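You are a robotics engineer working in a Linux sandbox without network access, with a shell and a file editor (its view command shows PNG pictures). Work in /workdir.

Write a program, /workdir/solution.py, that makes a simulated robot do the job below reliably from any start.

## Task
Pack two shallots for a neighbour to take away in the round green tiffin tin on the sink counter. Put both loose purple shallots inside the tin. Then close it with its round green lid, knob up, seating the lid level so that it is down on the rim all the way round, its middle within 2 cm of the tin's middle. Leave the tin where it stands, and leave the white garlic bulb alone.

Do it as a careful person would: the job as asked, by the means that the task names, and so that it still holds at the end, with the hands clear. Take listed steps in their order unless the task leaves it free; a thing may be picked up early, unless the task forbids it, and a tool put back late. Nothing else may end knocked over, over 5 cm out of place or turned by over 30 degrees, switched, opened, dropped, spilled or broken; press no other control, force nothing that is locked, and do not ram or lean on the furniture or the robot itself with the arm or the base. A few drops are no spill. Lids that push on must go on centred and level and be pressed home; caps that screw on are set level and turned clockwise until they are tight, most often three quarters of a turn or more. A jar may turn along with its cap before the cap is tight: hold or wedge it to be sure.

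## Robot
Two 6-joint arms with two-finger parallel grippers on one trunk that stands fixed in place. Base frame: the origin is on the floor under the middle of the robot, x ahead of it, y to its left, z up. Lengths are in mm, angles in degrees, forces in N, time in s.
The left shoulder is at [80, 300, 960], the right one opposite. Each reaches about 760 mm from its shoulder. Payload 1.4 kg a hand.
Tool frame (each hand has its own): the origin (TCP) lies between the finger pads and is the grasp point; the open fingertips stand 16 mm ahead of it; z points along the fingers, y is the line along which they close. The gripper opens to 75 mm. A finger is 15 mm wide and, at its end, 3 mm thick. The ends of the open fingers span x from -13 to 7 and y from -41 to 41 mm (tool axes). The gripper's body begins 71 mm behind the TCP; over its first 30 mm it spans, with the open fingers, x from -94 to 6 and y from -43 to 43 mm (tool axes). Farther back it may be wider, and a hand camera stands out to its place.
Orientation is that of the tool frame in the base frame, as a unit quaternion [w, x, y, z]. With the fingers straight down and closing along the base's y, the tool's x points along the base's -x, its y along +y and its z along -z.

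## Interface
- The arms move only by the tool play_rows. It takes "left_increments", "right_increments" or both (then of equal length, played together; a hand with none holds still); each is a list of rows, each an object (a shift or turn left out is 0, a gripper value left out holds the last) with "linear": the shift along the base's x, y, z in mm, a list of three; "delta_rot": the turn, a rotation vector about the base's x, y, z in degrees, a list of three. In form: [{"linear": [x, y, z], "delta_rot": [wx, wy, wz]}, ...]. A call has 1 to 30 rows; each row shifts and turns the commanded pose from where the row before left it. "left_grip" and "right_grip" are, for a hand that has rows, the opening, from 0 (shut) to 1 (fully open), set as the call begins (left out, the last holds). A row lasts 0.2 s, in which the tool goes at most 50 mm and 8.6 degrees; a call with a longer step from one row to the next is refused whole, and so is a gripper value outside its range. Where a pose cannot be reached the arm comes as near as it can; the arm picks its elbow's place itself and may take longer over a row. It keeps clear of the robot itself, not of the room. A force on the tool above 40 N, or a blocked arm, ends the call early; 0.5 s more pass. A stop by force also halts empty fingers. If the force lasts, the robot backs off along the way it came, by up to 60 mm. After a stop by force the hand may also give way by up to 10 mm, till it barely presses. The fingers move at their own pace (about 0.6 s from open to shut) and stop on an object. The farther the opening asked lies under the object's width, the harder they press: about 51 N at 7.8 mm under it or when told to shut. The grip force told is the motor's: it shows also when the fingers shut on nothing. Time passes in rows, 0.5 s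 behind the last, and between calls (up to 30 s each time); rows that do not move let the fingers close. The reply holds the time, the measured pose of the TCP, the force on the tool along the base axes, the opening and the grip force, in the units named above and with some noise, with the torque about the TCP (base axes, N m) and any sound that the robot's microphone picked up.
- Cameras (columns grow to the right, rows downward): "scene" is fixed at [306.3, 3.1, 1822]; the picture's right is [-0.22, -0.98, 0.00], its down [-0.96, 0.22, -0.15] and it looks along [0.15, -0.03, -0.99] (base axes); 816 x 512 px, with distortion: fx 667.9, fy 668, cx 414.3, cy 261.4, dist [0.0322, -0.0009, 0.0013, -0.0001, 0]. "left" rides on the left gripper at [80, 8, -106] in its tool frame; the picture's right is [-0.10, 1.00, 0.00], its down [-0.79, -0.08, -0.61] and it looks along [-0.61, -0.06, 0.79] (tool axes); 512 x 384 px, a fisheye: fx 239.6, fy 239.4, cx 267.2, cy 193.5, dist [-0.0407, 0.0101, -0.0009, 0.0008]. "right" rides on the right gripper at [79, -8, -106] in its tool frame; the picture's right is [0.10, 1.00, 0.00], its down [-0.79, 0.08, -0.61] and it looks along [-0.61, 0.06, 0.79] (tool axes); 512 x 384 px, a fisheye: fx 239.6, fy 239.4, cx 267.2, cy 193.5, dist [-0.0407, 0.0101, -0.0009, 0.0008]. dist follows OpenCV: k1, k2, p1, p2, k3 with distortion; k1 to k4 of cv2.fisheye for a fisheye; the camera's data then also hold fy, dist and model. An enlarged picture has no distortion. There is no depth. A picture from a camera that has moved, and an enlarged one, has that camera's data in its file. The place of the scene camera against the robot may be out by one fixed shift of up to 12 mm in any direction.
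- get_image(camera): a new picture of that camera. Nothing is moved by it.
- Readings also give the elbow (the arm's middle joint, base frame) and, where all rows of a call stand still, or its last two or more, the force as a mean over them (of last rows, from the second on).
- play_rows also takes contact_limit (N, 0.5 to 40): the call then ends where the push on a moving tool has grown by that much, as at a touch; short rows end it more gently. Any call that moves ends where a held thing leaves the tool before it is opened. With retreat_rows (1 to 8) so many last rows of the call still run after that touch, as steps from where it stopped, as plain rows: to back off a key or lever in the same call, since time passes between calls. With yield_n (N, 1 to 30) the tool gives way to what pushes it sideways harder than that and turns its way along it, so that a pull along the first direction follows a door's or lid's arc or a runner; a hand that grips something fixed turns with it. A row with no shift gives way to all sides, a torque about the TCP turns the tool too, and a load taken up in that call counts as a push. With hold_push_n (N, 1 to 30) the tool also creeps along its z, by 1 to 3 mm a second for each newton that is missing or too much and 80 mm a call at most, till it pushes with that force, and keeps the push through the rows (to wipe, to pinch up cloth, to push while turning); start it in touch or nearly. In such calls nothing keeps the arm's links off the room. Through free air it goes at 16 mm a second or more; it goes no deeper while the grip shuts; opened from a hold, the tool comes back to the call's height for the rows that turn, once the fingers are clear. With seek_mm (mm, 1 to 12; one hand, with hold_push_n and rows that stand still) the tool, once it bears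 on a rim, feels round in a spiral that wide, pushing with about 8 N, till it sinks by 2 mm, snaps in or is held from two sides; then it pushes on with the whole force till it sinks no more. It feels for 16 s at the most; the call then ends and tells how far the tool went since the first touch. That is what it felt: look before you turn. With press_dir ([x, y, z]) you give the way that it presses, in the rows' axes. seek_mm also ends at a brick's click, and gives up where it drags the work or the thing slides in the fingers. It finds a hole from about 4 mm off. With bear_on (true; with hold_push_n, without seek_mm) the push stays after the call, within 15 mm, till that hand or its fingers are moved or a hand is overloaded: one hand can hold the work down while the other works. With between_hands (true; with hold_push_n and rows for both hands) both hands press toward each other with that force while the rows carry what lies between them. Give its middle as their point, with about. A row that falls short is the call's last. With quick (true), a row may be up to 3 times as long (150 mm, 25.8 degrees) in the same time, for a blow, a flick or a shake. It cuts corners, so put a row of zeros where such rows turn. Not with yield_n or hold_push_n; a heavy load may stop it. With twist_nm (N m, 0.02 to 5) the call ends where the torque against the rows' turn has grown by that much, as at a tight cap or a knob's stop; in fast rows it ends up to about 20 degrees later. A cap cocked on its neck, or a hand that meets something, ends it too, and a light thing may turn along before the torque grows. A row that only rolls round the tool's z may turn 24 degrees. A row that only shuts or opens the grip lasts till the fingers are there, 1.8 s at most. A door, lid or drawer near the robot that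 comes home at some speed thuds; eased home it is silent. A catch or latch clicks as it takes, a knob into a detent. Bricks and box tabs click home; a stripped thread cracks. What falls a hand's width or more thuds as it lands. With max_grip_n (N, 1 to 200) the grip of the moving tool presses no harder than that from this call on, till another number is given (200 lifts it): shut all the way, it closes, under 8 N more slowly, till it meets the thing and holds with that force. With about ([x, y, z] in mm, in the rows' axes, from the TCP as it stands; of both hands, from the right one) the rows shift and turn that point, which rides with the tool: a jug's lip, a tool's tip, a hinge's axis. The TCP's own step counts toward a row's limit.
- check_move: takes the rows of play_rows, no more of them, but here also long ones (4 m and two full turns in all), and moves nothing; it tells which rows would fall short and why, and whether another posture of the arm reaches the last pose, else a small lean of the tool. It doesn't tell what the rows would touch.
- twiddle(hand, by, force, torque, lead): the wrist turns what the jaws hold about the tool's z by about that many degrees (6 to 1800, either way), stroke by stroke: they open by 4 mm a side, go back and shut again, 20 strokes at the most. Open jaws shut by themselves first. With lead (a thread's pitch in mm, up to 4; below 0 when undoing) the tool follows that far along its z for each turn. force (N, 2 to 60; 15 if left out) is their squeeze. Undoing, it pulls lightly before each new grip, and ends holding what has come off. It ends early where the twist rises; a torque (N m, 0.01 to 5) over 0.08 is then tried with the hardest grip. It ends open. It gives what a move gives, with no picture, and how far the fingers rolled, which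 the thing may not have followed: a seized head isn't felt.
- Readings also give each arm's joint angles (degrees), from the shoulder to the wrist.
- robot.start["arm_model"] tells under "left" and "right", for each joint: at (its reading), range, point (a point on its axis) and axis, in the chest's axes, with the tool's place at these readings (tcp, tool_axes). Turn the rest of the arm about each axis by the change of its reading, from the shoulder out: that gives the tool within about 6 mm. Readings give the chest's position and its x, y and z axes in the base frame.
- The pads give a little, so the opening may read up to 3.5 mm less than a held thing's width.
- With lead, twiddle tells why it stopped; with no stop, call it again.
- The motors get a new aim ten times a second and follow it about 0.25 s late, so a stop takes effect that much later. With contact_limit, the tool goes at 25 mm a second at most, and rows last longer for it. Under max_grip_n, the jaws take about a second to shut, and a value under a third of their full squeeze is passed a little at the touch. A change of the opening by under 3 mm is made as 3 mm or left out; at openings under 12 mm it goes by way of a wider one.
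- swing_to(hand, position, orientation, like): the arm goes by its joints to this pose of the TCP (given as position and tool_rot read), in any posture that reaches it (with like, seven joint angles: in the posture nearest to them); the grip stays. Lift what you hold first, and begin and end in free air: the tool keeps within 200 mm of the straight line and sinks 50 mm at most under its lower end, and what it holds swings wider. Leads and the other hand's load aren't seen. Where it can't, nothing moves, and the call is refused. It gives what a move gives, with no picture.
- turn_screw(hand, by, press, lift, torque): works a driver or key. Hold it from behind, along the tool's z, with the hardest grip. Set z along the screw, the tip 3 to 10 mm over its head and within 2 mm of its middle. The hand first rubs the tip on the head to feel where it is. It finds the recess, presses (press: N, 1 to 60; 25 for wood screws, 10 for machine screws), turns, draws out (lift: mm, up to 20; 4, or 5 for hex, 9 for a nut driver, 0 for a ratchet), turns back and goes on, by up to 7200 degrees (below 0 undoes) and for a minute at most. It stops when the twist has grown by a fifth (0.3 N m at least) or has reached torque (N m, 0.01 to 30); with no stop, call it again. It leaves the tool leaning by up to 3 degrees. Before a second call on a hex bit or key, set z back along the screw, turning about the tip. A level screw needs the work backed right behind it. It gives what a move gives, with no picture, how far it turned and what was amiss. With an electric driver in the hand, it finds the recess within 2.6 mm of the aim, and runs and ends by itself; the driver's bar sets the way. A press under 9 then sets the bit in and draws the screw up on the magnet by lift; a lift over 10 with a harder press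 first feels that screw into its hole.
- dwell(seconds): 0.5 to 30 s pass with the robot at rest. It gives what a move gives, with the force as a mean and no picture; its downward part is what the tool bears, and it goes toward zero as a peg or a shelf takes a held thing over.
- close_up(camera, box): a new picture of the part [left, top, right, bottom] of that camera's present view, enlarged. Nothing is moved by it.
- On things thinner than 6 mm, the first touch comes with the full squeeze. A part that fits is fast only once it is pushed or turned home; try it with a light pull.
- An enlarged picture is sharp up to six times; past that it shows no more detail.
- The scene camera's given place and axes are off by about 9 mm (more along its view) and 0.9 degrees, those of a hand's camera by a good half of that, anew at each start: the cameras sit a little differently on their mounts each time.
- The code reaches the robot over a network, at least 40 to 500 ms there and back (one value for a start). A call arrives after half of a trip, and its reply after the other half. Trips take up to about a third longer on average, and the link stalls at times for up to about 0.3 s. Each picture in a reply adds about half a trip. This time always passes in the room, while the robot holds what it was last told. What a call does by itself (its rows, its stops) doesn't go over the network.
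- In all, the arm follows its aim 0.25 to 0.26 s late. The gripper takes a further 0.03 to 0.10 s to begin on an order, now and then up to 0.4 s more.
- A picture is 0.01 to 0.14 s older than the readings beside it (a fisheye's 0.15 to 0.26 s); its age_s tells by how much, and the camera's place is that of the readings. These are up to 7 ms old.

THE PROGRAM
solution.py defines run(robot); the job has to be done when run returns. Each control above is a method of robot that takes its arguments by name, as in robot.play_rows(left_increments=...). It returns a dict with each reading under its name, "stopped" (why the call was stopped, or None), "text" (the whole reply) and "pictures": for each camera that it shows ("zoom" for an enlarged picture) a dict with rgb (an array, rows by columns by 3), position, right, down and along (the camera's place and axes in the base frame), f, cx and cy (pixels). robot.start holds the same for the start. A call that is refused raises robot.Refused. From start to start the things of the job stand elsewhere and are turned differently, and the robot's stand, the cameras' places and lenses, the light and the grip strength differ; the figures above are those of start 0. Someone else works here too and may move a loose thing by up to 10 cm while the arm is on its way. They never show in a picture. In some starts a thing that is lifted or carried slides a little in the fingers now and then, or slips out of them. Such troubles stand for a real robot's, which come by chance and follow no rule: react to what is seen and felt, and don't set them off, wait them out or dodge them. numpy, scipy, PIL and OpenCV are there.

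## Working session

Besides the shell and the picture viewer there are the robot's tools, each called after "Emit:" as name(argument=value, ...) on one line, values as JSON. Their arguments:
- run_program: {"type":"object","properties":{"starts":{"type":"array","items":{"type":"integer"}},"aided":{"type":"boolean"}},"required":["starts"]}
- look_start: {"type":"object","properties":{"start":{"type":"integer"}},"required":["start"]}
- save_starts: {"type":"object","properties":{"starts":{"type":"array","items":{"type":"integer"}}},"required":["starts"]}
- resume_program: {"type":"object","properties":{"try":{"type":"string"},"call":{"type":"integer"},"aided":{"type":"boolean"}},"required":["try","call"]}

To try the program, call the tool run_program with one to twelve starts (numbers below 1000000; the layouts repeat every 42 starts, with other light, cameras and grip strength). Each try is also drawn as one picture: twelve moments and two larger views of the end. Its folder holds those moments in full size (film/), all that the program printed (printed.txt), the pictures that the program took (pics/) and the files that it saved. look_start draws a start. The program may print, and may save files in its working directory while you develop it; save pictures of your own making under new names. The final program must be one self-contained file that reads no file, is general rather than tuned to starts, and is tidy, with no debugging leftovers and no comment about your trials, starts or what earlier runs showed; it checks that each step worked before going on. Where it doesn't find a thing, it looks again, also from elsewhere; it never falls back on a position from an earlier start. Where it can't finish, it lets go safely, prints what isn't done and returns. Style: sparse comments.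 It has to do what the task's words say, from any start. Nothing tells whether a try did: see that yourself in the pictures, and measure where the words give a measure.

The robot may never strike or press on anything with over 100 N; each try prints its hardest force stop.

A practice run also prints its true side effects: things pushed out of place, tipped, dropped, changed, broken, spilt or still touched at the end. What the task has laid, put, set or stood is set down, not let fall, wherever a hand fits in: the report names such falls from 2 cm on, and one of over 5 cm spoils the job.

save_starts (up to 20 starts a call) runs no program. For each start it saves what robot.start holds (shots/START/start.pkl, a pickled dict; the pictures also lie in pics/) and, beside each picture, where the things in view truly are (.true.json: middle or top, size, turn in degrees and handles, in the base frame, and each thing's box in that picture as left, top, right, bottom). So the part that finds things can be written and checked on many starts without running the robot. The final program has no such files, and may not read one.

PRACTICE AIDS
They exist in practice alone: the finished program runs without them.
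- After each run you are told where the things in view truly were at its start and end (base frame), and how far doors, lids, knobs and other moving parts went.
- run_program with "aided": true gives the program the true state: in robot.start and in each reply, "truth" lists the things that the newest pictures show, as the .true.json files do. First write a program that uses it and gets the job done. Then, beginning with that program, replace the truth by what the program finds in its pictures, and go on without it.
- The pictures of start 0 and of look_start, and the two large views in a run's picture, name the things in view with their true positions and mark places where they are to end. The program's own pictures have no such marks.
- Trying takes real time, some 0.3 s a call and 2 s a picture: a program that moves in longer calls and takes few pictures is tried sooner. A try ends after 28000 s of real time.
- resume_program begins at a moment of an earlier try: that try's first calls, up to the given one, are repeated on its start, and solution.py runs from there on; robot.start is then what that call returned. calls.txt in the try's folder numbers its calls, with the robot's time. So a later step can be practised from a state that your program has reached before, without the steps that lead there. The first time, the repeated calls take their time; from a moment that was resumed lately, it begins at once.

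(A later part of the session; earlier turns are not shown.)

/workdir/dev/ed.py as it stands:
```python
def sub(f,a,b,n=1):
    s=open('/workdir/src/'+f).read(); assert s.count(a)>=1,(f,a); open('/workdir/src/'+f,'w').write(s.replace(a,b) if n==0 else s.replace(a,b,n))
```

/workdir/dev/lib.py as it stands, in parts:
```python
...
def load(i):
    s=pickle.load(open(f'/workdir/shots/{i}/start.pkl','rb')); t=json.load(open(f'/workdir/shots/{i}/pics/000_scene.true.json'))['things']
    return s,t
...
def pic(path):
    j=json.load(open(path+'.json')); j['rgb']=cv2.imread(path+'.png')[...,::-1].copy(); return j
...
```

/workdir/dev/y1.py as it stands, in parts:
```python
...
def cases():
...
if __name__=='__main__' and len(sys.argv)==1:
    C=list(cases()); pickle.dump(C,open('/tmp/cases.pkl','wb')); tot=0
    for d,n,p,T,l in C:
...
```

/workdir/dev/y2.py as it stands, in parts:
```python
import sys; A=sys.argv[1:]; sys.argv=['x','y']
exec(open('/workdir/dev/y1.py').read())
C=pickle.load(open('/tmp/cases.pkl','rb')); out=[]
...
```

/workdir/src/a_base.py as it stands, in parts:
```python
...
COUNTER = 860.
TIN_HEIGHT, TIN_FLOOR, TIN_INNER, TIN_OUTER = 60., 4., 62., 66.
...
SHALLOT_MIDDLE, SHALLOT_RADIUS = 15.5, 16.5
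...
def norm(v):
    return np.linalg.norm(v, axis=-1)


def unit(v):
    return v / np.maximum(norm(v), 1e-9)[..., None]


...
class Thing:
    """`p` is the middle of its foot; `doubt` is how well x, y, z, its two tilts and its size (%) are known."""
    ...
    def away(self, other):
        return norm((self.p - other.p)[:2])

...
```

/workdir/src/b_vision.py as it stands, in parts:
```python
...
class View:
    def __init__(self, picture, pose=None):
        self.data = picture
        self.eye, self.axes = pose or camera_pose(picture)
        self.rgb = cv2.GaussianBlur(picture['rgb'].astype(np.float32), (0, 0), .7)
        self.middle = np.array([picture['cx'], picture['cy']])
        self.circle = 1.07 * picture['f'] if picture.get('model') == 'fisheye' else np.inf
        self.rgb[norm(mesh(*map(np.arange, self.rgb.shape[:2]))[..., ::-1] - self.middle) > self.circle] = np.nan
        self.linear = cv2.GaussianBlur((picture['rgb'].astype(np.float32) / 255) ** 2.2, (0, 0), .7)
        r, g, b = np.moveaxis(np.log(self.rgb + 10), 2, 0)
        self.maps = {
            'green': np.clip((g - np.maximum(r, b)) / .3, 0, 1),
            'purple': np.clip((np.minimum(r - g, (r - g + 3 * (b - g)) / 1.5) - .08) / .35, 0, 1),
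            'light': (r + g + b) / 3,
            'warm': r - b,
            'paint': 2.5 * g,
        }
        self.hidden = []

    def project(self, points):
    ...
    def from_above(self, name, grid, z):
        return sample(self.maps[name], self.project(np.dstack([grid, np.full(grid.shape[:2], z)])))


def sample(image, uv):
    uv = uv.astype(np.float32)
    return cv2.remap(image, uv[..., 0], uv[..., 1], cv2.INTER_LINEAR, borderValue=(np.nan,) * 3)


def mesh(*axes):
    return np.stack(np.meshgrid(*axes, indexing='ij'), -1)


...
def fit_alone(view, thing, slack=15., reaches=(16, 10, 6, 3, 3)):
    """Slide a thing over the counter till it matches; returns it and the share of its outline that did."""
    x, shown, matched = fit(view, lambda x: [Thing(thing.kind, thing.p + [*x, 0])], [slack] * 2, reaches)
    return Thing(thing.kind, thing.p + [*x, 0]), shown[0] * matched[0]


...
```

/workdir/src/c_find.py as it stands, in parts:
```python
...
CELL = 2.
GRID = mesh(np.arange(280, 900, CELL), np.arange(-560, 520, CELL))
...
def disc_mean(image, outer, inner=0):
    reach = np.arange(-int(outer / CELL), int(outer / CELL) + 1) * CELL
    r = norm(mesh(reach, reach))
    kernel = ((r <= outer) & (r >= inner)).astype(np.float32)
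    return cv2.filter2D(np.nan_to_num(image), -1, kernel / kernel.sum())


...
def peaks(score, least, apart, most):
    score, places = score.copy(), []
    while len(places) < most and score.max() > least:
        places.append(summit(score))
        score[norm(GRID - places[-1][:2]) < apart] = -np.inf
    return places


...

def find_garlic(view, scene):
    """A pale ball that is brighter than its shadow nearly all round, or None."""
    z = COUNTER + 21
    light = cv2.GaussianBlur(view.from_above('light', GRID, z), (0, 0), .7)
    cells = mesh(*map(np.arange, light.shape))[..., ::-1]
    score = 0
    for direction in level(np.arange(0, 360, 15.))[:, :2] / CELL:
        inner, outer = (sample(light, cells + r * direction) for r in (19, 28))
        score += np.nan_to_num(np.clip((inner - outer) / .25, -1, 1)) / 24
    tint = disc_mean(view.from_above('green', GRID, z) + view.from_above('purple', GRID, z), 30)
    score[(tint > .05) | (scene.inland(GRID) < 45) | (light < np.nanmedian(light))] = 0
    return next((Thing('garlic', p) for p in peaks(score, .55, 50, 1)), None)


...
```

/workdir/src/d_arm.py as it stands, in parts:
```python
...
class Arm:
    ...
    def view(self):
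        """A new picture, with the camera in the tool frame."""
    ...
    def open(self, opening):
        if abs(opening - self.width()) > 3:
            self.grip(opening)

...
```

View /tmp/m.jpg

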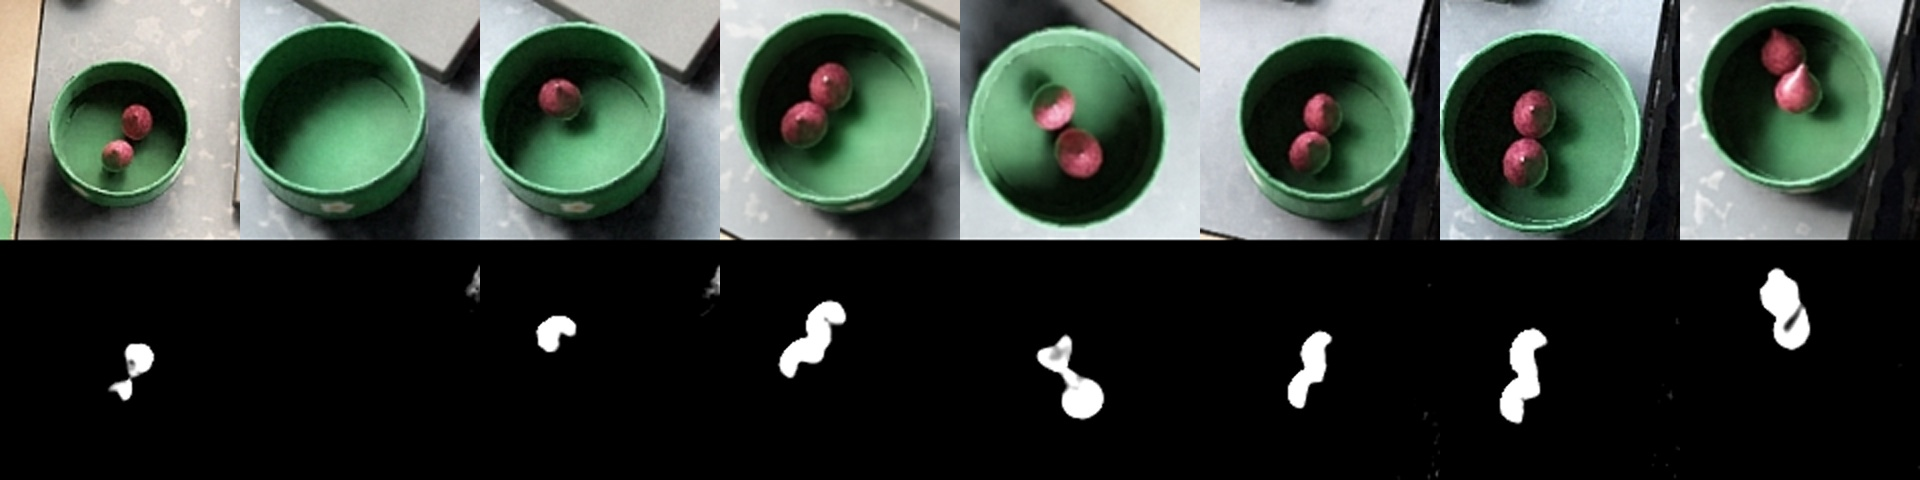

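```bash
cd /workdir; python3 - <<'E'
exec(open('/workdir/dev/ed.py').read())
sub('b_vision.py','''            'light': (r''','''            'red': r - g,
            'light': (r''')
sub('c_find.py','''def find_garlic(''','''def through_mouth(view, tin, points):
    """How far from the tin's middle the lines of sight to points pass its rim."""
    rays = view.eye - points
    return norm((points + rays * (COUNTER + TIN_HEIGHT - points[..., 2:]) / rays[..., 2:] - tin.p)[..., :2])


def find_packed(view, tin):
    """The shallots in the tin: what is reddish in it counts as two if it is too long for one."""
    points = tin.p + mesh(*[np.arange(-60., 61, CELL)] * 2, [TIN_FLOOR + SHALLOT_MIDDLE])[:, :, 0]
    reddish = sample(view.maps['red'], view.project(points)) > .05
    points = points[reddish & (through_mouth(view, tin, points) < TIN_INNER - 4)]
    if len(points) * CELL ** 2 < 120:
        return []
    middle = points.mean(0)
    across = np.cross(points - middle, unit(view.eye - middle))
    along = across @ np.linalg.svd(across, full_matrices=False)[2][0]
    groups = [points[along > 0], points[along <= 0]] if np.abs(along).mean() > 10.5 else [points]
    return [Thing('shallot', np.append(group.mean(0)[:2], COUNTER)) for group in groups]


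def find_garlic(''')
E
cat > dev/y3.py <<'E'
import sys; A=sys.argv[1:]; sys.argv=['x','y']
exec(open('/workdir/dev/y1.py').read().replace('"','"'))
src=open('/workdir/src/c_find.py').read().replace("    groups = [","    Z.append((np.abs(along).mean(),len(points)*4))\n    groups = ["); Z=[]; exec(src)
C=pickle.load(open('/tmp/cases.pkl','rb')); R={0:[],1:[],2:[]}; S_=[]
for d,n,p,T,l in C:
    tin=[np.array(c) for nm,c,t in T if nm=='fin tin'][0]; S=[np.array(c) for nm,c,t in T if nm=='shallot']
    ins=[s for s in S if norm((s-tin)[:2])<62]
    est=Thing('tin',ast.literal_eval(re.search(r"\('tin', (\[[^]]*\])",l).group(1))); v=View(pic(p)); Z.clear()
    got=find_packed(v,est); off=(est.p-tin)[:2]
    e=max([min(norm((g.p-s)[:2]-off) for g in got) for s in ins],default=0) if got else 0
    R[len(ins)].append((*(Z[0] if Z else (0,0)),e))
    if len(got)!=len(ins): print(d,n,len(ins),len(got),Z)
    image=v.from_above('purple',GRID,COUNTER+SHALLOT_MIDDLE); sc=disc_mean(image,14)-.5*disc_mean(image,44,34)
    if 's' in A:
      for q in peaks(sc,.2,29,5):
        s,m=fit_alone(v,Thing('shallot',q),8.,(8,5,3))
        if s.away(est)>70: S_.append((min(norm((s.p-t)[:2]-off) for t in S)<17,sc[int((q[0]-280)/2),int((q[1]+560)/2)],m))
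for k in R: print(k,len(R[k]),np.percentile(R[k],[0,50,100],axis=0).T.tolist())
if S_:
    S_=np.array(S_); print('real',np.percentile(S_[S_[:,0]>0,1:],[0,5,50],axis=0).T,'false',S_[S_[:,0]==0,1:].round(2).tolist())
E
python3 dev/y3.py s
```

```text
0 53 [[0.0, 0.0, 0.0], [0.0, 0.0, 0.0], [0.0, 0.0, 0.0]]
1 49 [[6.810065143958904, 7.53715651051386, 8.167440859801852], [676.0, 808.0, 972.0], [2.419610276240554, 6.001883503693624, 12.014398610892329]]
2 49 [[13.87257821755591, 17.45295278684198, 27.298143463572053], [1348.0, 1628.0, 1888.0], [1.6809958447288555, 6.970807342729529, 12.269400959382029]]
real [[0.35 0.55 0.82]
 [0.49 0.64 0.85]] false [[0.34, 0.36], [0.34, 0.31], [0.27, 0.33], [0.28, 0.36], [0.25, 0.23], [0.24, 0.23], [0.23, 0.21], [0.24, 0.31], [0.23, 0.21], [0.24, 0.23], [0.23, 0.21]]
```

```bash
cd /workdir; wc -l src/*.py; cat src/f_job.py
```

```text
   95 src/a_base.py
  277 src/b_vision.py
  190 src/c_find.py
  263 src/d_arm.py
  118 src/e_plan.py
  375 src/f_job.py
 1318 total
# ---------------------------------------------------------------- the job

SQUEEZE = {'shallot': 18., 'lid': 45.}
WIDTHS = {'shallot': (22., 44.), 'lid': (KNOB_WIDTH - 6, KNOB_WIDTH + 4)}
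LID_LEANS = (42., 62.)

# What a hand holds, and what it takes to set it back.
Carry = namedtuple('Carry', 'kind plan load shift twist')


def rim_gap(lid, tin):
    """The widest gap between a lid and the tin's rim."""
    return lid.p[2] - tin.p[2] - SEAT[2] + TIN_INNER * np.sin(np.radians(lid.tilt()))


class Job:
    def __init__(self, robot):
        self.robot, self.scene = robot, Scene()
        self.arms = [Arm(robot, 'left'), Arm(robot, 'right')]
        self.doubted, self.put_in = set(), []
        self.filled = self.lid_handled = False

    # -- looking

    def get_ready(self):
        for arm in self.arms:
            p, R = arm.pose()
            arm.glide(p + 70 * UP, R, 20)
            pictures = [self.robot.start['pictures'][arm.name], arm.picture()]
            arm.follow(np.linspace(arm.joints(), arm.home, 40), 30)
            arm.mount = true_mount(pictures + [arm.picture()], arm.given_mount)
        return True

    def lookout(self, arm, point, short, height=170., lean=32.):
        """Hold the hand high up, so far short of a point."""
        for other in self.arms:
            if other is not arm:
                other.park(self.scene)
        heading = bearing(point - arm.base)
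        radius = np.clip(norm((point - arm.base)[:2]) - short, 300, 470 + 5 * (lean - 32))
        p = np.append((arm.base + radius * level(heading))[:2], COUNTER + height)
        arm.travel(self.scene, arm.joints_for(p, tool_frame(heading, lean))[0])

    def views(self):
        """Pictures of the counter: from above, then from the hands at several places."""
        yield View(self.robot.get_image(camera='scene')['pictures']['scene'])
        for own_side in (False, True):
            for arm in self.arms:
                tin = self.scene.tin
                if own_side:
                    self.lookout(arm, arm.base + 600 * level(-10 * arm.side), 200)
                else:
                    self.lookout(arm, np.array([560., 0, COUNTER]) if tin is None else tin.p, 10)
                yield arm.view_of_scene()

    def gather(self, view, last_tin):
        """Add what the view shows and the scene lacks."""
        scene = self.scene
        if scene.corner is None:
            scene.corner = find_corner(view)
            if scene.corner is None:
                return
        if scene.tin is None or scene.lid is None:
            greens = [item for item in find_green(view) if scene.inland(item[0].p) > -60]
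            if self.lid_handled and (len(greens) < 2 or greens[0][0].away(greens[1][1]) < 150):
                scene.tin, scene.lid = last_tin, find_lid_by(view, last_tin)
            for k, (tin, lid, likeness) in enumerate(greens):
                if k == 1 if len(greens) == 2 else likeness > 0:
                    scene.lid = scene.lid or lid
                else:
                    scene.tin = scene.tin or tin
        for shallot in find_shallots(view):
            inside = scene.tin is not None and shallot.away(scene.tin) < TIN_INNER
            known = scene.packed if inside else scene.loose
            apart = 25 if view.data.get('model') != 'fisheye' else 28 if inside else 60
            if scene.inland(shallot.p) > -10 and all(shallot.away(other) > apart for other in known):
                known.append(shallot)
        scene.garlic = scene.garlic or find_garlic(view, scene)

    def survey(self):
        """Look the counter over anew, till the tin, the lid and both shallots are found."""
        for arm in self.arms:
            arm.park(self.scene)
        last = self.scene
        self.scene = scene = Scene(last.corner)
        for view in self.views():
            self.gather(view, last.tin)
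            if scene.tin and scene.lid and (self.filled or len(scene.loose + scene.packed) >= 2):
                break
        if not (scene.tin and scene.lid):
            self.scene = last
            raise Retry('the tin or its lid is not found')
        del scene.loose[max(2 - min(len(scene.packed), len(self.put_in)), 0):]
        if len(scene.loose) + len(self.put_in) == 2:
            unseen = sorted(self.put_in, key=lambda a: min((a.away(b) for b in scene.packed), default=0))
            scene.packed += unseen[len(scene.packed):]
        if self.lid_handled:
            self.inspect_lid()
        for arm in self.arms:
            if arm.looked_from is None:
                self.lookout(arm, scene.tin.p, 200)
                self.look(arm, scene.tin)

    def match(self, arm, view, things, held=None):
        """Fit the hand's error and the things' places to a picture from the hand."""
        p, R = arm.reading()
        way = None if arm.looked_from is None else arm.strayed()
        sigma = [16.] * 3 + [4.] * 3 if way is None else [min(1.5 + .03 * way, 7)] * 3 + [min(.5 + .005 * way, 1.5)] * 3
        sigma = np.concatenate([sigma] + [t.doubt for t in things])

        def model(x):
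            hand = arm.true(p + x[:3], R)[0], R @ turn(arm.twist + x[3:6])
            return [t.changed(c).seen_from(*hand) for t, c in zip(things, x[6:].reshape(-1, 6))]

        others = model(0 * sigma)
        if held is None:
            x, shown, matched = fit(view, model, sigma, (20, 14, 10, 6, 4, 3, 3),
                                    rough_shift(view, others, 64 if way is None else 32))
        else:
            x, _, matched = fit(view, lambda x: [held.changed(x)] + others, LOOSE_LID, (24, 16, 10, 6, 4, 3, 3))
            if matched[0] < .3:
                raise Retry('the lid is not seen in the hand')
            held.change(x)
            x, shown, matched = fit(view, lambda x: model(x) + [held], sigma, (16, 10, 6, 4, 3, 3))
        return x, np.abs(x / sigma).max(), shown, matched

    def look(self, arm, needed=None, held=None):
        """Correct the hand's error and the things' places, or find that something has been moved."""
        p, R = arm.pose()
        things = self.scene.in_sight(p + R @ arm.mount[0])
        x, surprise, shown, matched = self.match(arm, arm.view(), things, held)
        for thing, share, match in zip(things, shown, matched):
            lost = share > .4 and match < .15 if thing.kind == 'shallot' else share > .3 and match < .3
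            if lost and (thing is needed or thing.kind not in self.doubted):
                self.doubted.add(thing.kind)
                arm.looked_from = None
                raise Retry(f'the {thing.kind} is not where it was')
        if surprise > 5:
            arm.looked_from = None
            raise Retry('something has moved')
        arm.shift, arm.twist, arm.looked_from = arm.shift + x[:3], arm.twist + x[3:6], arm.reading()
        for thing, change in zip(things, x[6:].reshape(-1, 6)):
            thing.change(change)

    def inspect_lid(self):
        """From close by, try the ways in which the lid may have come to rest: on the tin, flat, or propped up."""
        scene = self.scene
        spot = scene.lid.p * [1, 1, 0] + COUNTER * UP
        arm = min(self.arms, key=lambda arm: norm(spot - arm.base))
        self.lookout(arm, spot, 95, 140, 42)
        guesses = [Thing('lid', scene.tin.p + SEAT), Thing('lid', spot + SEAT)]
        if scene.lid.away(scene.tin) > 25:
            guesses += [Thing('lid', spot)] + [
                Thing('lid', spot + LID_RADIUS * np.sin(np.radians(tilt)) * UP, turn(tilt * level(heading)))
                for tilt in (15, 30) for heading in range(0, 360, 60)]
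        view, best = arm.view(), 0
        for lid in guesses:
            lid.doubt = [12, 12, 8, 7, 7, .1]
            x, _, shown, matched = self.match(arm, view, [scene.tin, lid])
            if matched[1] * np.dot(shown, matched) > best:
                best, scene.lid = matched[1] * np.dot(shown, matched), lid
                lid.change(x[12:])
        scene.lid.doubt = LOOSE_LID
        self.look(arm, scene.lid)

    def lid_seated(self):
        """Look at the seam from nearly level."""
        lid, tin = self.scene.lid, self.scene.tin
        if lid.away(tin) > 10 or abs(rim_gap(lid, tin)) > 12:
            return False
        arm = min(self.arms, key=lambda arm: norm(tin.p - arm.base))
        self.lookout(arm, tin.p, 25, 130, 66)
        self.look(arm, lid)
        return lid.away(tin) < 6 and rim_gap(lid, tin) < 3.5

    # -- handling

    def come_down(self, plan, thing, replan):
        """Bring the open hand round a thing, looking twice on the way."""
        arm = plan.arm
        for other in self.arms:
            if other is not arm:
                other.park(self.scene)
        arm.travel(self.scene, plan.start())
        self.look(arm, thing)
        plan = arm.approach = replan(plan)
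        arm.open(plan.opening)
        if norm(arm.pose()[0] - plan.top) > 12:
            arm.glide(plan.top, plan.R)
        arm.glide(plan.near, plan.R, within=3)
        self.look(arm, thing)
        plan = arm.approach = replan(plan)
        if plan.gap < -12:
            arm.misses += 1
            raise Retry(f'no room to take the {thing.kind}')
        arm.open(plan.opening)
        arm.glide(.7 * plan.near + .3 * plan.end, plan.R, 8, within=3)
        arm.glide(plan.end, plan.R, 8, within=2)
        return plan

    def take(self, plan, thing, replan):
        """Grip a thing and lift it; returns the approach that was used and the thing in the tool frame."""
        plan = self.come_down(plan, thing, replan)
        arm = plan.arm
        arm.grip(0, SQUEEZE[thing.kind])
        gripped = thing.seen_from(*arm.pose())
        if not WIDTHS[thing.kind][0] < arm.width() < WIDTHS[thing.kind][1]:
            arm.open(plan.opening)
            arm.misses += 1
            raise Retry(f'missed the {thing.kind}')
        load = shallot_load(plan.held) if thing.kind == 'shallot' else lid_load(gripped)
        arm.carry = Carry(thing.kind, plan, load, arm.shift, arm.twist)
        self.scene.remove(thing)
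        if thing.kind == 'lid':
            self.lid_handled, arm.sag = True, LID_SAG
        arm.back_out()
        self.check_hold(arm)
        return plan, gripped

    def check_hold(self, arm):
        kind = arm.carry.kind
        if not WIDTHS[kind][0] < arm.width() < WIDTHS[kind][1]:
            raise Retry(f'the {kind} has slipped')

    def let_go(self, plan):
        plan.arm.carry, plan.arm.sag = None, 0
        plan.arm.open(plan.opening)
        plan.arm.back_out()

    def set_down(self, plan):
        arm = plan.arm
        arm.approach = plan
        arm.glide(plan.top, plan.R, within=4)
        arm.glide(plan.near, plan.R, 10, within=3)
        arm.glide(plan.end, plan.R, 8)
        self.check_hold(arm)
        self.let_go(plan)

    def clear_hands(self):
        """Rise clear of the things; what a hand still holds is set back where it stood."""
        for arm in self.arms:
            arm.back_out()
            if arm.carry and arm.width() > 12:
                _, plan, load, arm.shift, arm.twist = arm.carry
                arm.travel(self.scene, plan.start(), load, 18)
                arm.approach = plan
                arm.glide(plan.near, plan.R, 10, within=3)
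                arm.glide(plan.end, plan.R, 8)
                self.let_go(plan)
            arm.carry, arm.sag = None, 0
            arm.open(OPEN)

    def pack_shallot(self):
        scene = self.scene

        def plan_drop(arm, held, like=None):
            return plan_shallot_drop(arm, scene, held, scene.tin.p + TIN_FLOOR * UP, 42, like)

        drops = {arm: plan_drop(arm, np.array([0., 0, 8])) for arm in self.arms}
        picks = [min((plan_shallot_pick(arm, scene, shallot) for arm in self.arms),
                     key=lambda plan: plan.cost + min(drops[plan.arm].cost, 40) + 3 * plan.arm.misses)
                 for shallot in scene.loose]
        plan, shallot = max(zip(picks, scene.loose), key=lambda item: drops[item[0].arm].cost)
        plan, _ = self.take(plan, shallot, lambda like: plan_shallot_pick(plan.arm, scene, shallot, like))
        arm, held = plan.arm, plan.held
        drop = plan_drop(arm, held)
        if drop.gap < min(2, max(other.gap for other in drops.values()) - 4):
            drop = plan_shallot_drop(arm, scene, held, free_spot(scene, self.arms, 45), 0)
            arm.travel(scene, drop.start(), shallot_load(held), 20)
            return self.set_down(drop)
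        arm.travel(scene, drop.start(), shallot_load(held), 20)
        self.check_hold(arm)
        self.look(arm, scene.tin)
        drop = plan_drop(arm, held, drop)
        self.set_down(drop)
        self.put_in.append(Thing('shallot', np.append((drop.end + drop.R @ held)[:2], COUNTER)))

    def put_lid_on(self):
        scene, lid = self.scene, self.scene.lid
        options = []
        for arm in self.arms:
            over_tin = plan_lid_pick(arm, scene, Thing('lid', scene.tin.p + SEAT), LID_LEANS, target=lid)
            leans = over_tin.x[1], LID_LEANS[1]
            plan = plan_lid_pick(arm, scene, lid, leans)
            options.append((plan.cost + min(over_tin.cost, 40) + 3 * arm.misses, plan, leans))
        _, plan, leans = min(options, key=lambda option: option[0])
        arm = plan.arm
        _, held = self.take(plan, lid, lambda like: plan_lid_pick(arm, scene, lid, leans, like))
        self.look(arm, held=held)
        drop = plan_lid_drop(arm, scene, held, scene.tin.p + SEAT)
        if drop.gap < -15:
            drop = plan_lid_drop(arm, scene, held, free_spot(scene, self.arms, LID_RADIUS))
            arm.travel(scene, drop.start(), lid_load(held), 18)
            return self.set_down(drop)
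        arm.travel(scene, drop.start(), lid_load(held), 18)
        self.let_go(self.lower_lid(drop, held))

    def lower_lid(self, drop, held):
        """Centre and level the lid just over the tin by sight, and let it down till it sits on the rim."""
        arm, tin = drop.arm, self.scene.tin

        def measure():
            self.check_hold(arm)
            self.look(arm, tin, held)
            p, R = arm.pose()
            arm.approach = plan_lid_drop(arm, self.scene, held, tin.p + SEAT, drop)
            return Thing('lid', p + R @ held.p, R @ held.R)

        def lower(height, within=None):
            arm.glide(arm.approach.end + height * UP, arm.approach.R, 6, within)

        measure()
        lower(28, 2.5)
        for _ in range(3):
            arm.sag = LID_SAG
            lower(18, 2.5)
            measure()
            for _ in range(3):
                lower(9.5, 1.3)
                lid = measure()
                if lid.away(tin) < 1.5 and lid.tilt() < 2:
                    break
            lower(0)
            arm.sag = 0
            lower(-2)
            lid = measure()
            if lid.away(tin) < 4.5 and rim_gap(lid, tin) < 2.8:
                break
        return arm.approach

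    # -- the steps

    def fill(self):
        self.survey()
        self.filled = len(self.scene.packed) >= 2 and not self.scene.loose
        if not self.filled:
            if not self.scene.loose:
                raise Retry('a shallot is not found')
            self.pack_shallot()
        return self.filled

    def close(self):
        self.survey()
        if self.lid_seated():
            return True
        self.put_lid_on()
        return False

    def withdraw(self):
        for arm in self.arms:
            arm.park(self.scene)
        return True

    def persist(self, step, tries):
        for _ in range(tries):
            try:
                self.clear_hands()
                if step():
                    return True
            except (Retry, self.robot.Refused, ValueError, cv2.error) as problem:
                print(f'Trying again: {problem}.')
        return False

    def run(self):
        if not (self.persist(self.get_ready, 2) and self.persist(self.fill, 10)):
            print('Not done: the shallots are not both in the tin, and the lid is not on.')
        elif not self.persist(self.close, 7):
            print('Not done: the lid is not seen to be seated.')
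        else:
            print('Done: both shallots are in the tin and the lid is seated.')
        self.persist(self.withdraw, 3)


def run(robot):
    Job(robot).run()
```

```bash
cd /workdir; cat src/c_find.py
```

```text
# ---------------------------------------------------------------- the counter and what stands on it

CELL = 2.
GRID = mesh(np.arange(280, 900, CELL), np.arange(-560, 520, CELL))

# The fittings (near x, near y, height), from the front end of the seam between stone and wood.
WOOD_FRONT = 15.
SINK = (106., -205., 30.)
STOVE = (158., 133., 115.)


def disc_mean(image, outer, inner=0):
    reach = np.arange(-int(outer / CELL), int(outer / CELL) + 1) * CELL
    r = norm(mesh(reach, reach))
    kernel = ((r <= outer) & (r >= inner)).astype(np.float32)
    return cv2.filter2D(np.nan_to_num(image), -1, kernel / kernel.sum())


def summit(score):
    return np.append(GRID[np.unravel_index(np.argmax(score), score.shape)], COUNTER)


def peaks(score, least, apart, most):
    score, places = score.copy(), []
    while len(places) < most and score.max() > least:
        places.append(summit(score))
        score[norm(GRID - places[-1][:2]) < apart] = -np.inf
    return places


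def find_corner(view):
    """The front end of the counter's seam, or None."""
    def line(a, b):
        return np.linspace(a, b, 40) + COUNTER * UP

    def step(name, points, normal, width, full):
        at = corners[:, None] + points
        inner, outer = (sample(view.maps[name], view.project(at + s * width * np.array(normal))) for s in (1, -1))
        return np.nan_to_num(np.clip((inner - outer) / full, -1, 1)).mean(1)

    front = np.vstack([line([0, -400, 0], [0, -10, 0]), line([WOOD_FRONT, 10, 0], [WOOD_FRONT, 300, 0])])
    seam = line([40, 0, 0], [380, 0, 0])
    sink = line([SINK[0], SINK[1] - 250, SINK[2]], [SINK[0], SINK[1] - 5, SINK[2]])
    corner = np.array([450., 50., 0.])
    for reach, cell, width in ((175, 5, 5.), (24, 1.5, 2.5)):
        corners = corner + mesh(*[np.arange(-reach, reach + 1., cell)] * 2, [0.]).reshape(-1, 3)
        score = step('light', sink, (1, 0, 0), width, .5)
        for w in (width, 30):
            score += step('warm', seam, (0, 1, 0), w + 1, .25) + step('light', front, (1, 0, 0), w, 1.)
        corner = corners[np.argmax(score)]
    return corner + COUNTER * UP if score.max() > 1.8 else None


def knob_contrast(view, lid):
    points, tangents = outline(SHAPES['lid'][1], view.eye - lid.p)
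    uv, normals = view.across(points + lid.p, tangents)
    normals *= np.sign(np.sum(normals * (uv - uv.mean(0))))
    at = mesh(*[np.arange(-4., 5)] * 2).reshape(-1, 1, 2) + uv
    detail = view.maps['light'] - cv2.GaussianBlur(view.maps['light'], (0, 0), 2.5)
    inner, outer = (sample(detail, at + s * normals) for s in (-1.5, 1.5))
    return np.nan_to_num(np.clip((inner - outer) / .1, -1, 1)).mean(1).max()


def find_green(view):
    """Round green things as (as a tin, as a lid, likeness to a lid): a lid shows a knob, a tin deep shade."""
    found = []
    low, middle, high = (view.from_above('green', GRID, COUNTER + z) for z in (7, 30, 57))
    as_tin, as_lid = disc_mean(np.minimum(low, high), 64), disc_mean(low, LID_RADIUS)
    for p in peaks(disc_mean(middle, 62), .4, 100, 4):
        astray = (norm(GRID - p[:2]) / 300) ** 2
        tin, tin_match = fit_alone(view, Thing('tin', summit(as_tin - 5 * astray)))
        lid, lid_match = fit_alone(view, Thing('lid', summit(as_lid - 5 * astray)))
        if max(tin_match, lid_match) > .25 and all(tin.away(other[0]) > 80 for other in found):
            inside = tin.p + TIN_HEIGHT * UP + np.arange(15, 50., 5)[:, None, None] * level(np.arange(0, 360, 15.))
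            shade = np.nanstd(sample(view.maps['light'], view.project(inside)))
            likeness = knob_contrast(view, lid) + .3 * (lid_match - tin_match) - .6 * min(shade, .6) - .05
            found.append((tin, lid, likeness))
    return sorted(found[:2], key=lambda item: item[2])


def find_lid_by(view, tin):
    """Roughly where a lid lies that may overlap the tin."""
    view.maps['other green'] = green = np.minimum(view.maps['green'], .6) - .3
    edge = view.project(tin.place(outline(SHAPES['tin'][0], view.eye - tin.p)[0]))
    cv2.fillConvexPoly(green, edge.round().astype(np.int32), 0)
    score = disc_mean(view.from_above('other green', GRID, COUNTER + SEAT[2]), LID_RADIUS)
    return Thing('lid', summit(score - norm(GRID - tin.p[:2]) / 4000))


def find_shallots(view):
    """Purple balls, the likeliest first."""
    image = view.from_above('purple', GRID, COUNTER + SHALLOT_MIDDLE)
    fits = [fit_alone(view, Thing('shallot', p), 8., (8, 5, 3))
            for p in peaks(disc_mean(image, 14) - .5 * disc_mean(image, 44, 34), .25, 29, 5)]
    found = []
    for shallot, match in sorted(fits, key=lambda item: -item[1]):
        if match > .25 and all(shallot.away(other) > 25 for other in found):
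            found.append(shallot)
    return found


def through_mouth(view, tin, points):
    """How far from the tin's middle the lines of sight to points pass its rim."""
    rays = view.eye - points
    return norm((points + rays * (COUNTER + TIN_HEIGHT - points[..., 2:]) / rays[..., 2:] - tin.p)[..., :2])


def find_packed(view, tin):
    """The shallots in the tin: what is reddish in it counts as two if it is too long for one."""
    points = tin.p + mesh(*[np.arange(-60., 61, CELL)] * 2, [TIN_FLOOR + SHALLOT_MIDDLE])[:, :, 0]
    reddish = sample(view.maps['red'], view.project(points)) > .05
    points = points[reddish & (through_mouth(view, tin, points) < TIN_INNER - 4)]
    if len(points) * CELL ** 2 < 120:
        return []
    middle = points.mean(0)
    across = np.cross(points - middle, unit(view.eye - middle))
    along = across @ np.linalg.svd(across, full_matrices=False)[2][0]
    groups = [points[along > 0], points[along <= 0]] if np.abs(along).mean() > 10.5 else [points]
    return [Thing('shallot', np.append(group.mean(0)[:2], COUNTER)) for group in groups]


def find_garlic(view, scene):
    """A pale ball that is brighter than its shadow nearly all round, or None."""
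    z = COUNTER + 21
    light = cv2.GaussianBlur(view.from_above('light', GRID, z), (0, 0), .7)
    cells = mesh(*map(np.arange, light.shape))[..., ::-1]
    score = 0
    for direction in level(np.arange(0, 360, 15.))[:, :2] / CELL:
        inner, outer = (sample(light, cells + r * direction) for r in (19, 28))
        score += np.nan_to_num(np.clip((inner - outer) / .25, -1, 1)) / 24
    tint = disc_mean(view.from_above('green', GRID, z) + view.from_above('purple', GRID, z), 30)
    score[(tint > .05) | (scene.inland(GRID) < 45) | (light < np.nanmedian(light))] = 0
    return next((Thing('garlic', p) for p in peaks(score, .55, 50, 1)), None)


def outside(a, b):
    """Signed distance to the corner region where both a and b are below zero."""
    return np.hypot(np.maximum(a, 0), np.maximum(b, 0)) + np.minimum(np.maximum(a, b), 0)


class Scene:
    # Upright cylinders (radius, height, rounding of the top edge) that the hands keep away from.
    BULK = {'tin': [(TIN_OUTER, TIN_HEIGHT, 0)],
            'lid': [(68, 10, 0), (53, 20, 8), (30, 25, 4), (20, 57, 5)],
            'shallot': [(16, 31, 14), (5, 41, 4)],
            'garlic': [(27, 48, 22)]}
    LEEWAY = {'shallot': 3, 'lid': 10}

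    def __init__(self, corner=None):
        self.corner, self.tin, self.lid, self.garlic = corner, None, None, None
        self.loose, self.packed = [], []

    def remove(self, thing):
        self.lid = None if thing is self.lid else self.lid
        self.loose = [other for other in self.loose if other is not thing]

    def landmarks(self):
        return [t for t in (self.tin, self.lid, *self.loose) if t is not None]

    def inland(self, points):
        """How far points lie within the free part of the counter top."""
        x, y = points[..., 0] - self.corner[0], points[..., 1] - self.corner[1]
        return np.min([x - WOOD_FRONT * (y > 0), 430 - x, outside(SINK[0] - x, y - SINK[1]),
                       outside(STOVE[0] - x, STOVE[1] - y)], 0)

    def in_sight(self, eye):
        """The landmarks that neither the sink nor the stove hides."""
        return [t for t in self.landmarks() if np.min(self.gaps(np.linspace(eye, t.p + 25 * UP, 30)[:-2])[1][:2]) > 8]

    def gaps(self, points, target=None):
        """Distances from points to the counter top, and to the sink, stove and things. A target tin is a pit."""
        x, y, z = np.moveaxis(points - self.corner.astype(points.dtype), -1, 0)
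        floor = outside(-15 - x, z)
        stove = np.minimum(outside(outside(STOVE[0] - x, STOVE[1] - y), z - STOVE[2]),
                           outside(outside(STOVE[0] + 40 - x, STOVE[1] + 40 - y), z - STOVE[2] - 40))
        dials = outside(outside(STOVE[0] - 32 - x, STOVE[1] + 120 - y), z - STOVE[2] + 15)
        gaps = [outside(outside(SINK[0] - x, y - SINK[1]), z - SINK[2]), np.minimum(stove, dials)]
        for thing in (*self.landmarks(), *self.packed, self.garlic):
            if thing is not None:
                x, y, h = np.moveaxis((points - thing.p.astype(points.dtype)) @ thing.R.astype(points.dtype), -1, 0)
                r = np.hypot(x, y)
                if thing is target is self.tin:
                    gaps.append(outside(TIN_INNER - r, h - TIN_HEIGHT))
                    floor = floor - TIN_FLOOR
                else:
                    gap = np.min([outside(r - a + c, h - b + c) - c for a, b, c in self.BULK[thing.kind]], 0)
                    gaps.append(gap + (self.LEEWAY[thing.kind] if thing is target else 6 * (thing in self.packed)))
        return floor, gaps
```

```bash
cd /workdir; python3 - <<'E'
exec(open('/workdir/dev/ed.py').read())
import inspect
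print(open('/workdir/dev/ed.py').read())
E
cat dev/v3.py; cat dev/build.sh; cat dev/sum.py
```

```text
def sub(f,a,b,n=1):
    s=open('/workdir/src/'+f).read(); assert s.count(a)>=1,(f,a); open('/workdir/src/'+f,'w').write(s.replace(a,b) if n==0 else s.replace(a,b,n))

exec(open('/workdir/dev/lib.py').read())
bad=0;E=[];t0=time.time()
for i in range(60):
    s,t=load(i);v=View(s['pictures']['scene'])
    j=Job(Fake(s)); j.gather(v,None); sc=j.scene
    tin,lid=tr(t,'tiffin tin')[0],tr(t,'tiffin lid')[0]
    if not(sc.tin and sc.lid) or len(sc.loose)!=2: print(i,'missing',sc.tin,sc.lid,len(sc.loose)); continue
    e=(sc.tin.p-tin)[:2]; d=(sc.lid.p-lid)[:2]-e
    E.append([*e,*d])
    if norm(d)>12: print(i,e,d)
print(np.percentile(E,[0,10,50,90,100],axis=0),time.time()-t0)
#!/bin/sh
# build.sh [debug]
cd /workdir; cat src/*.py > solution.py; [ "$1" = debug ] && cat dev/debug.py >> solution.py; python3 -c "import ast;ast.parse(open('/workdir/solution.py').read())"; wc -l solution.py
import re,sys,ast,numpy as np
np.set_printoptions(suppress=True,precision=1)
for d in sys.argv[1:]:
    L=open(d+'/dbg.txt').read().split('\n'); ev=[]; last={}
    for k,l in enumerate(L):
        if l.startswith('  grip (0,'): ev.append('g%s'%re.search(r' w (\S+)',l).group(1))
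        elif l.startswith('== '): ev.append(l[3]+l.split()[2][0] if l.split()[2] in('True','False') else '!'+' '.join(l.split()[2:])[-34:])
        elif l.startswith('   LID'): ev.append('L%s'%re.search(r'gap (\S+)',l).group(1))
        elif l.startswith('   held'): ev.append('h')
        elif l.startswith('   truth'):
            for n,c,t in ast.literal_eval(l[9:]):
                if n in('fin tin','ic bulb'):
                    if n in last and np.hypot(*(np.array(c)-last[n])[:2])>1.5: ev.append('<%s %s>'%(n,(np.array(c)-last[n])[:2]))
                    last[n]=np.array(c)
    print(d.split('start')[1],re.sub(r'(h )+',lambda m:'h%d '%(len(m.group(0))//2),' '.join(ev)))
```

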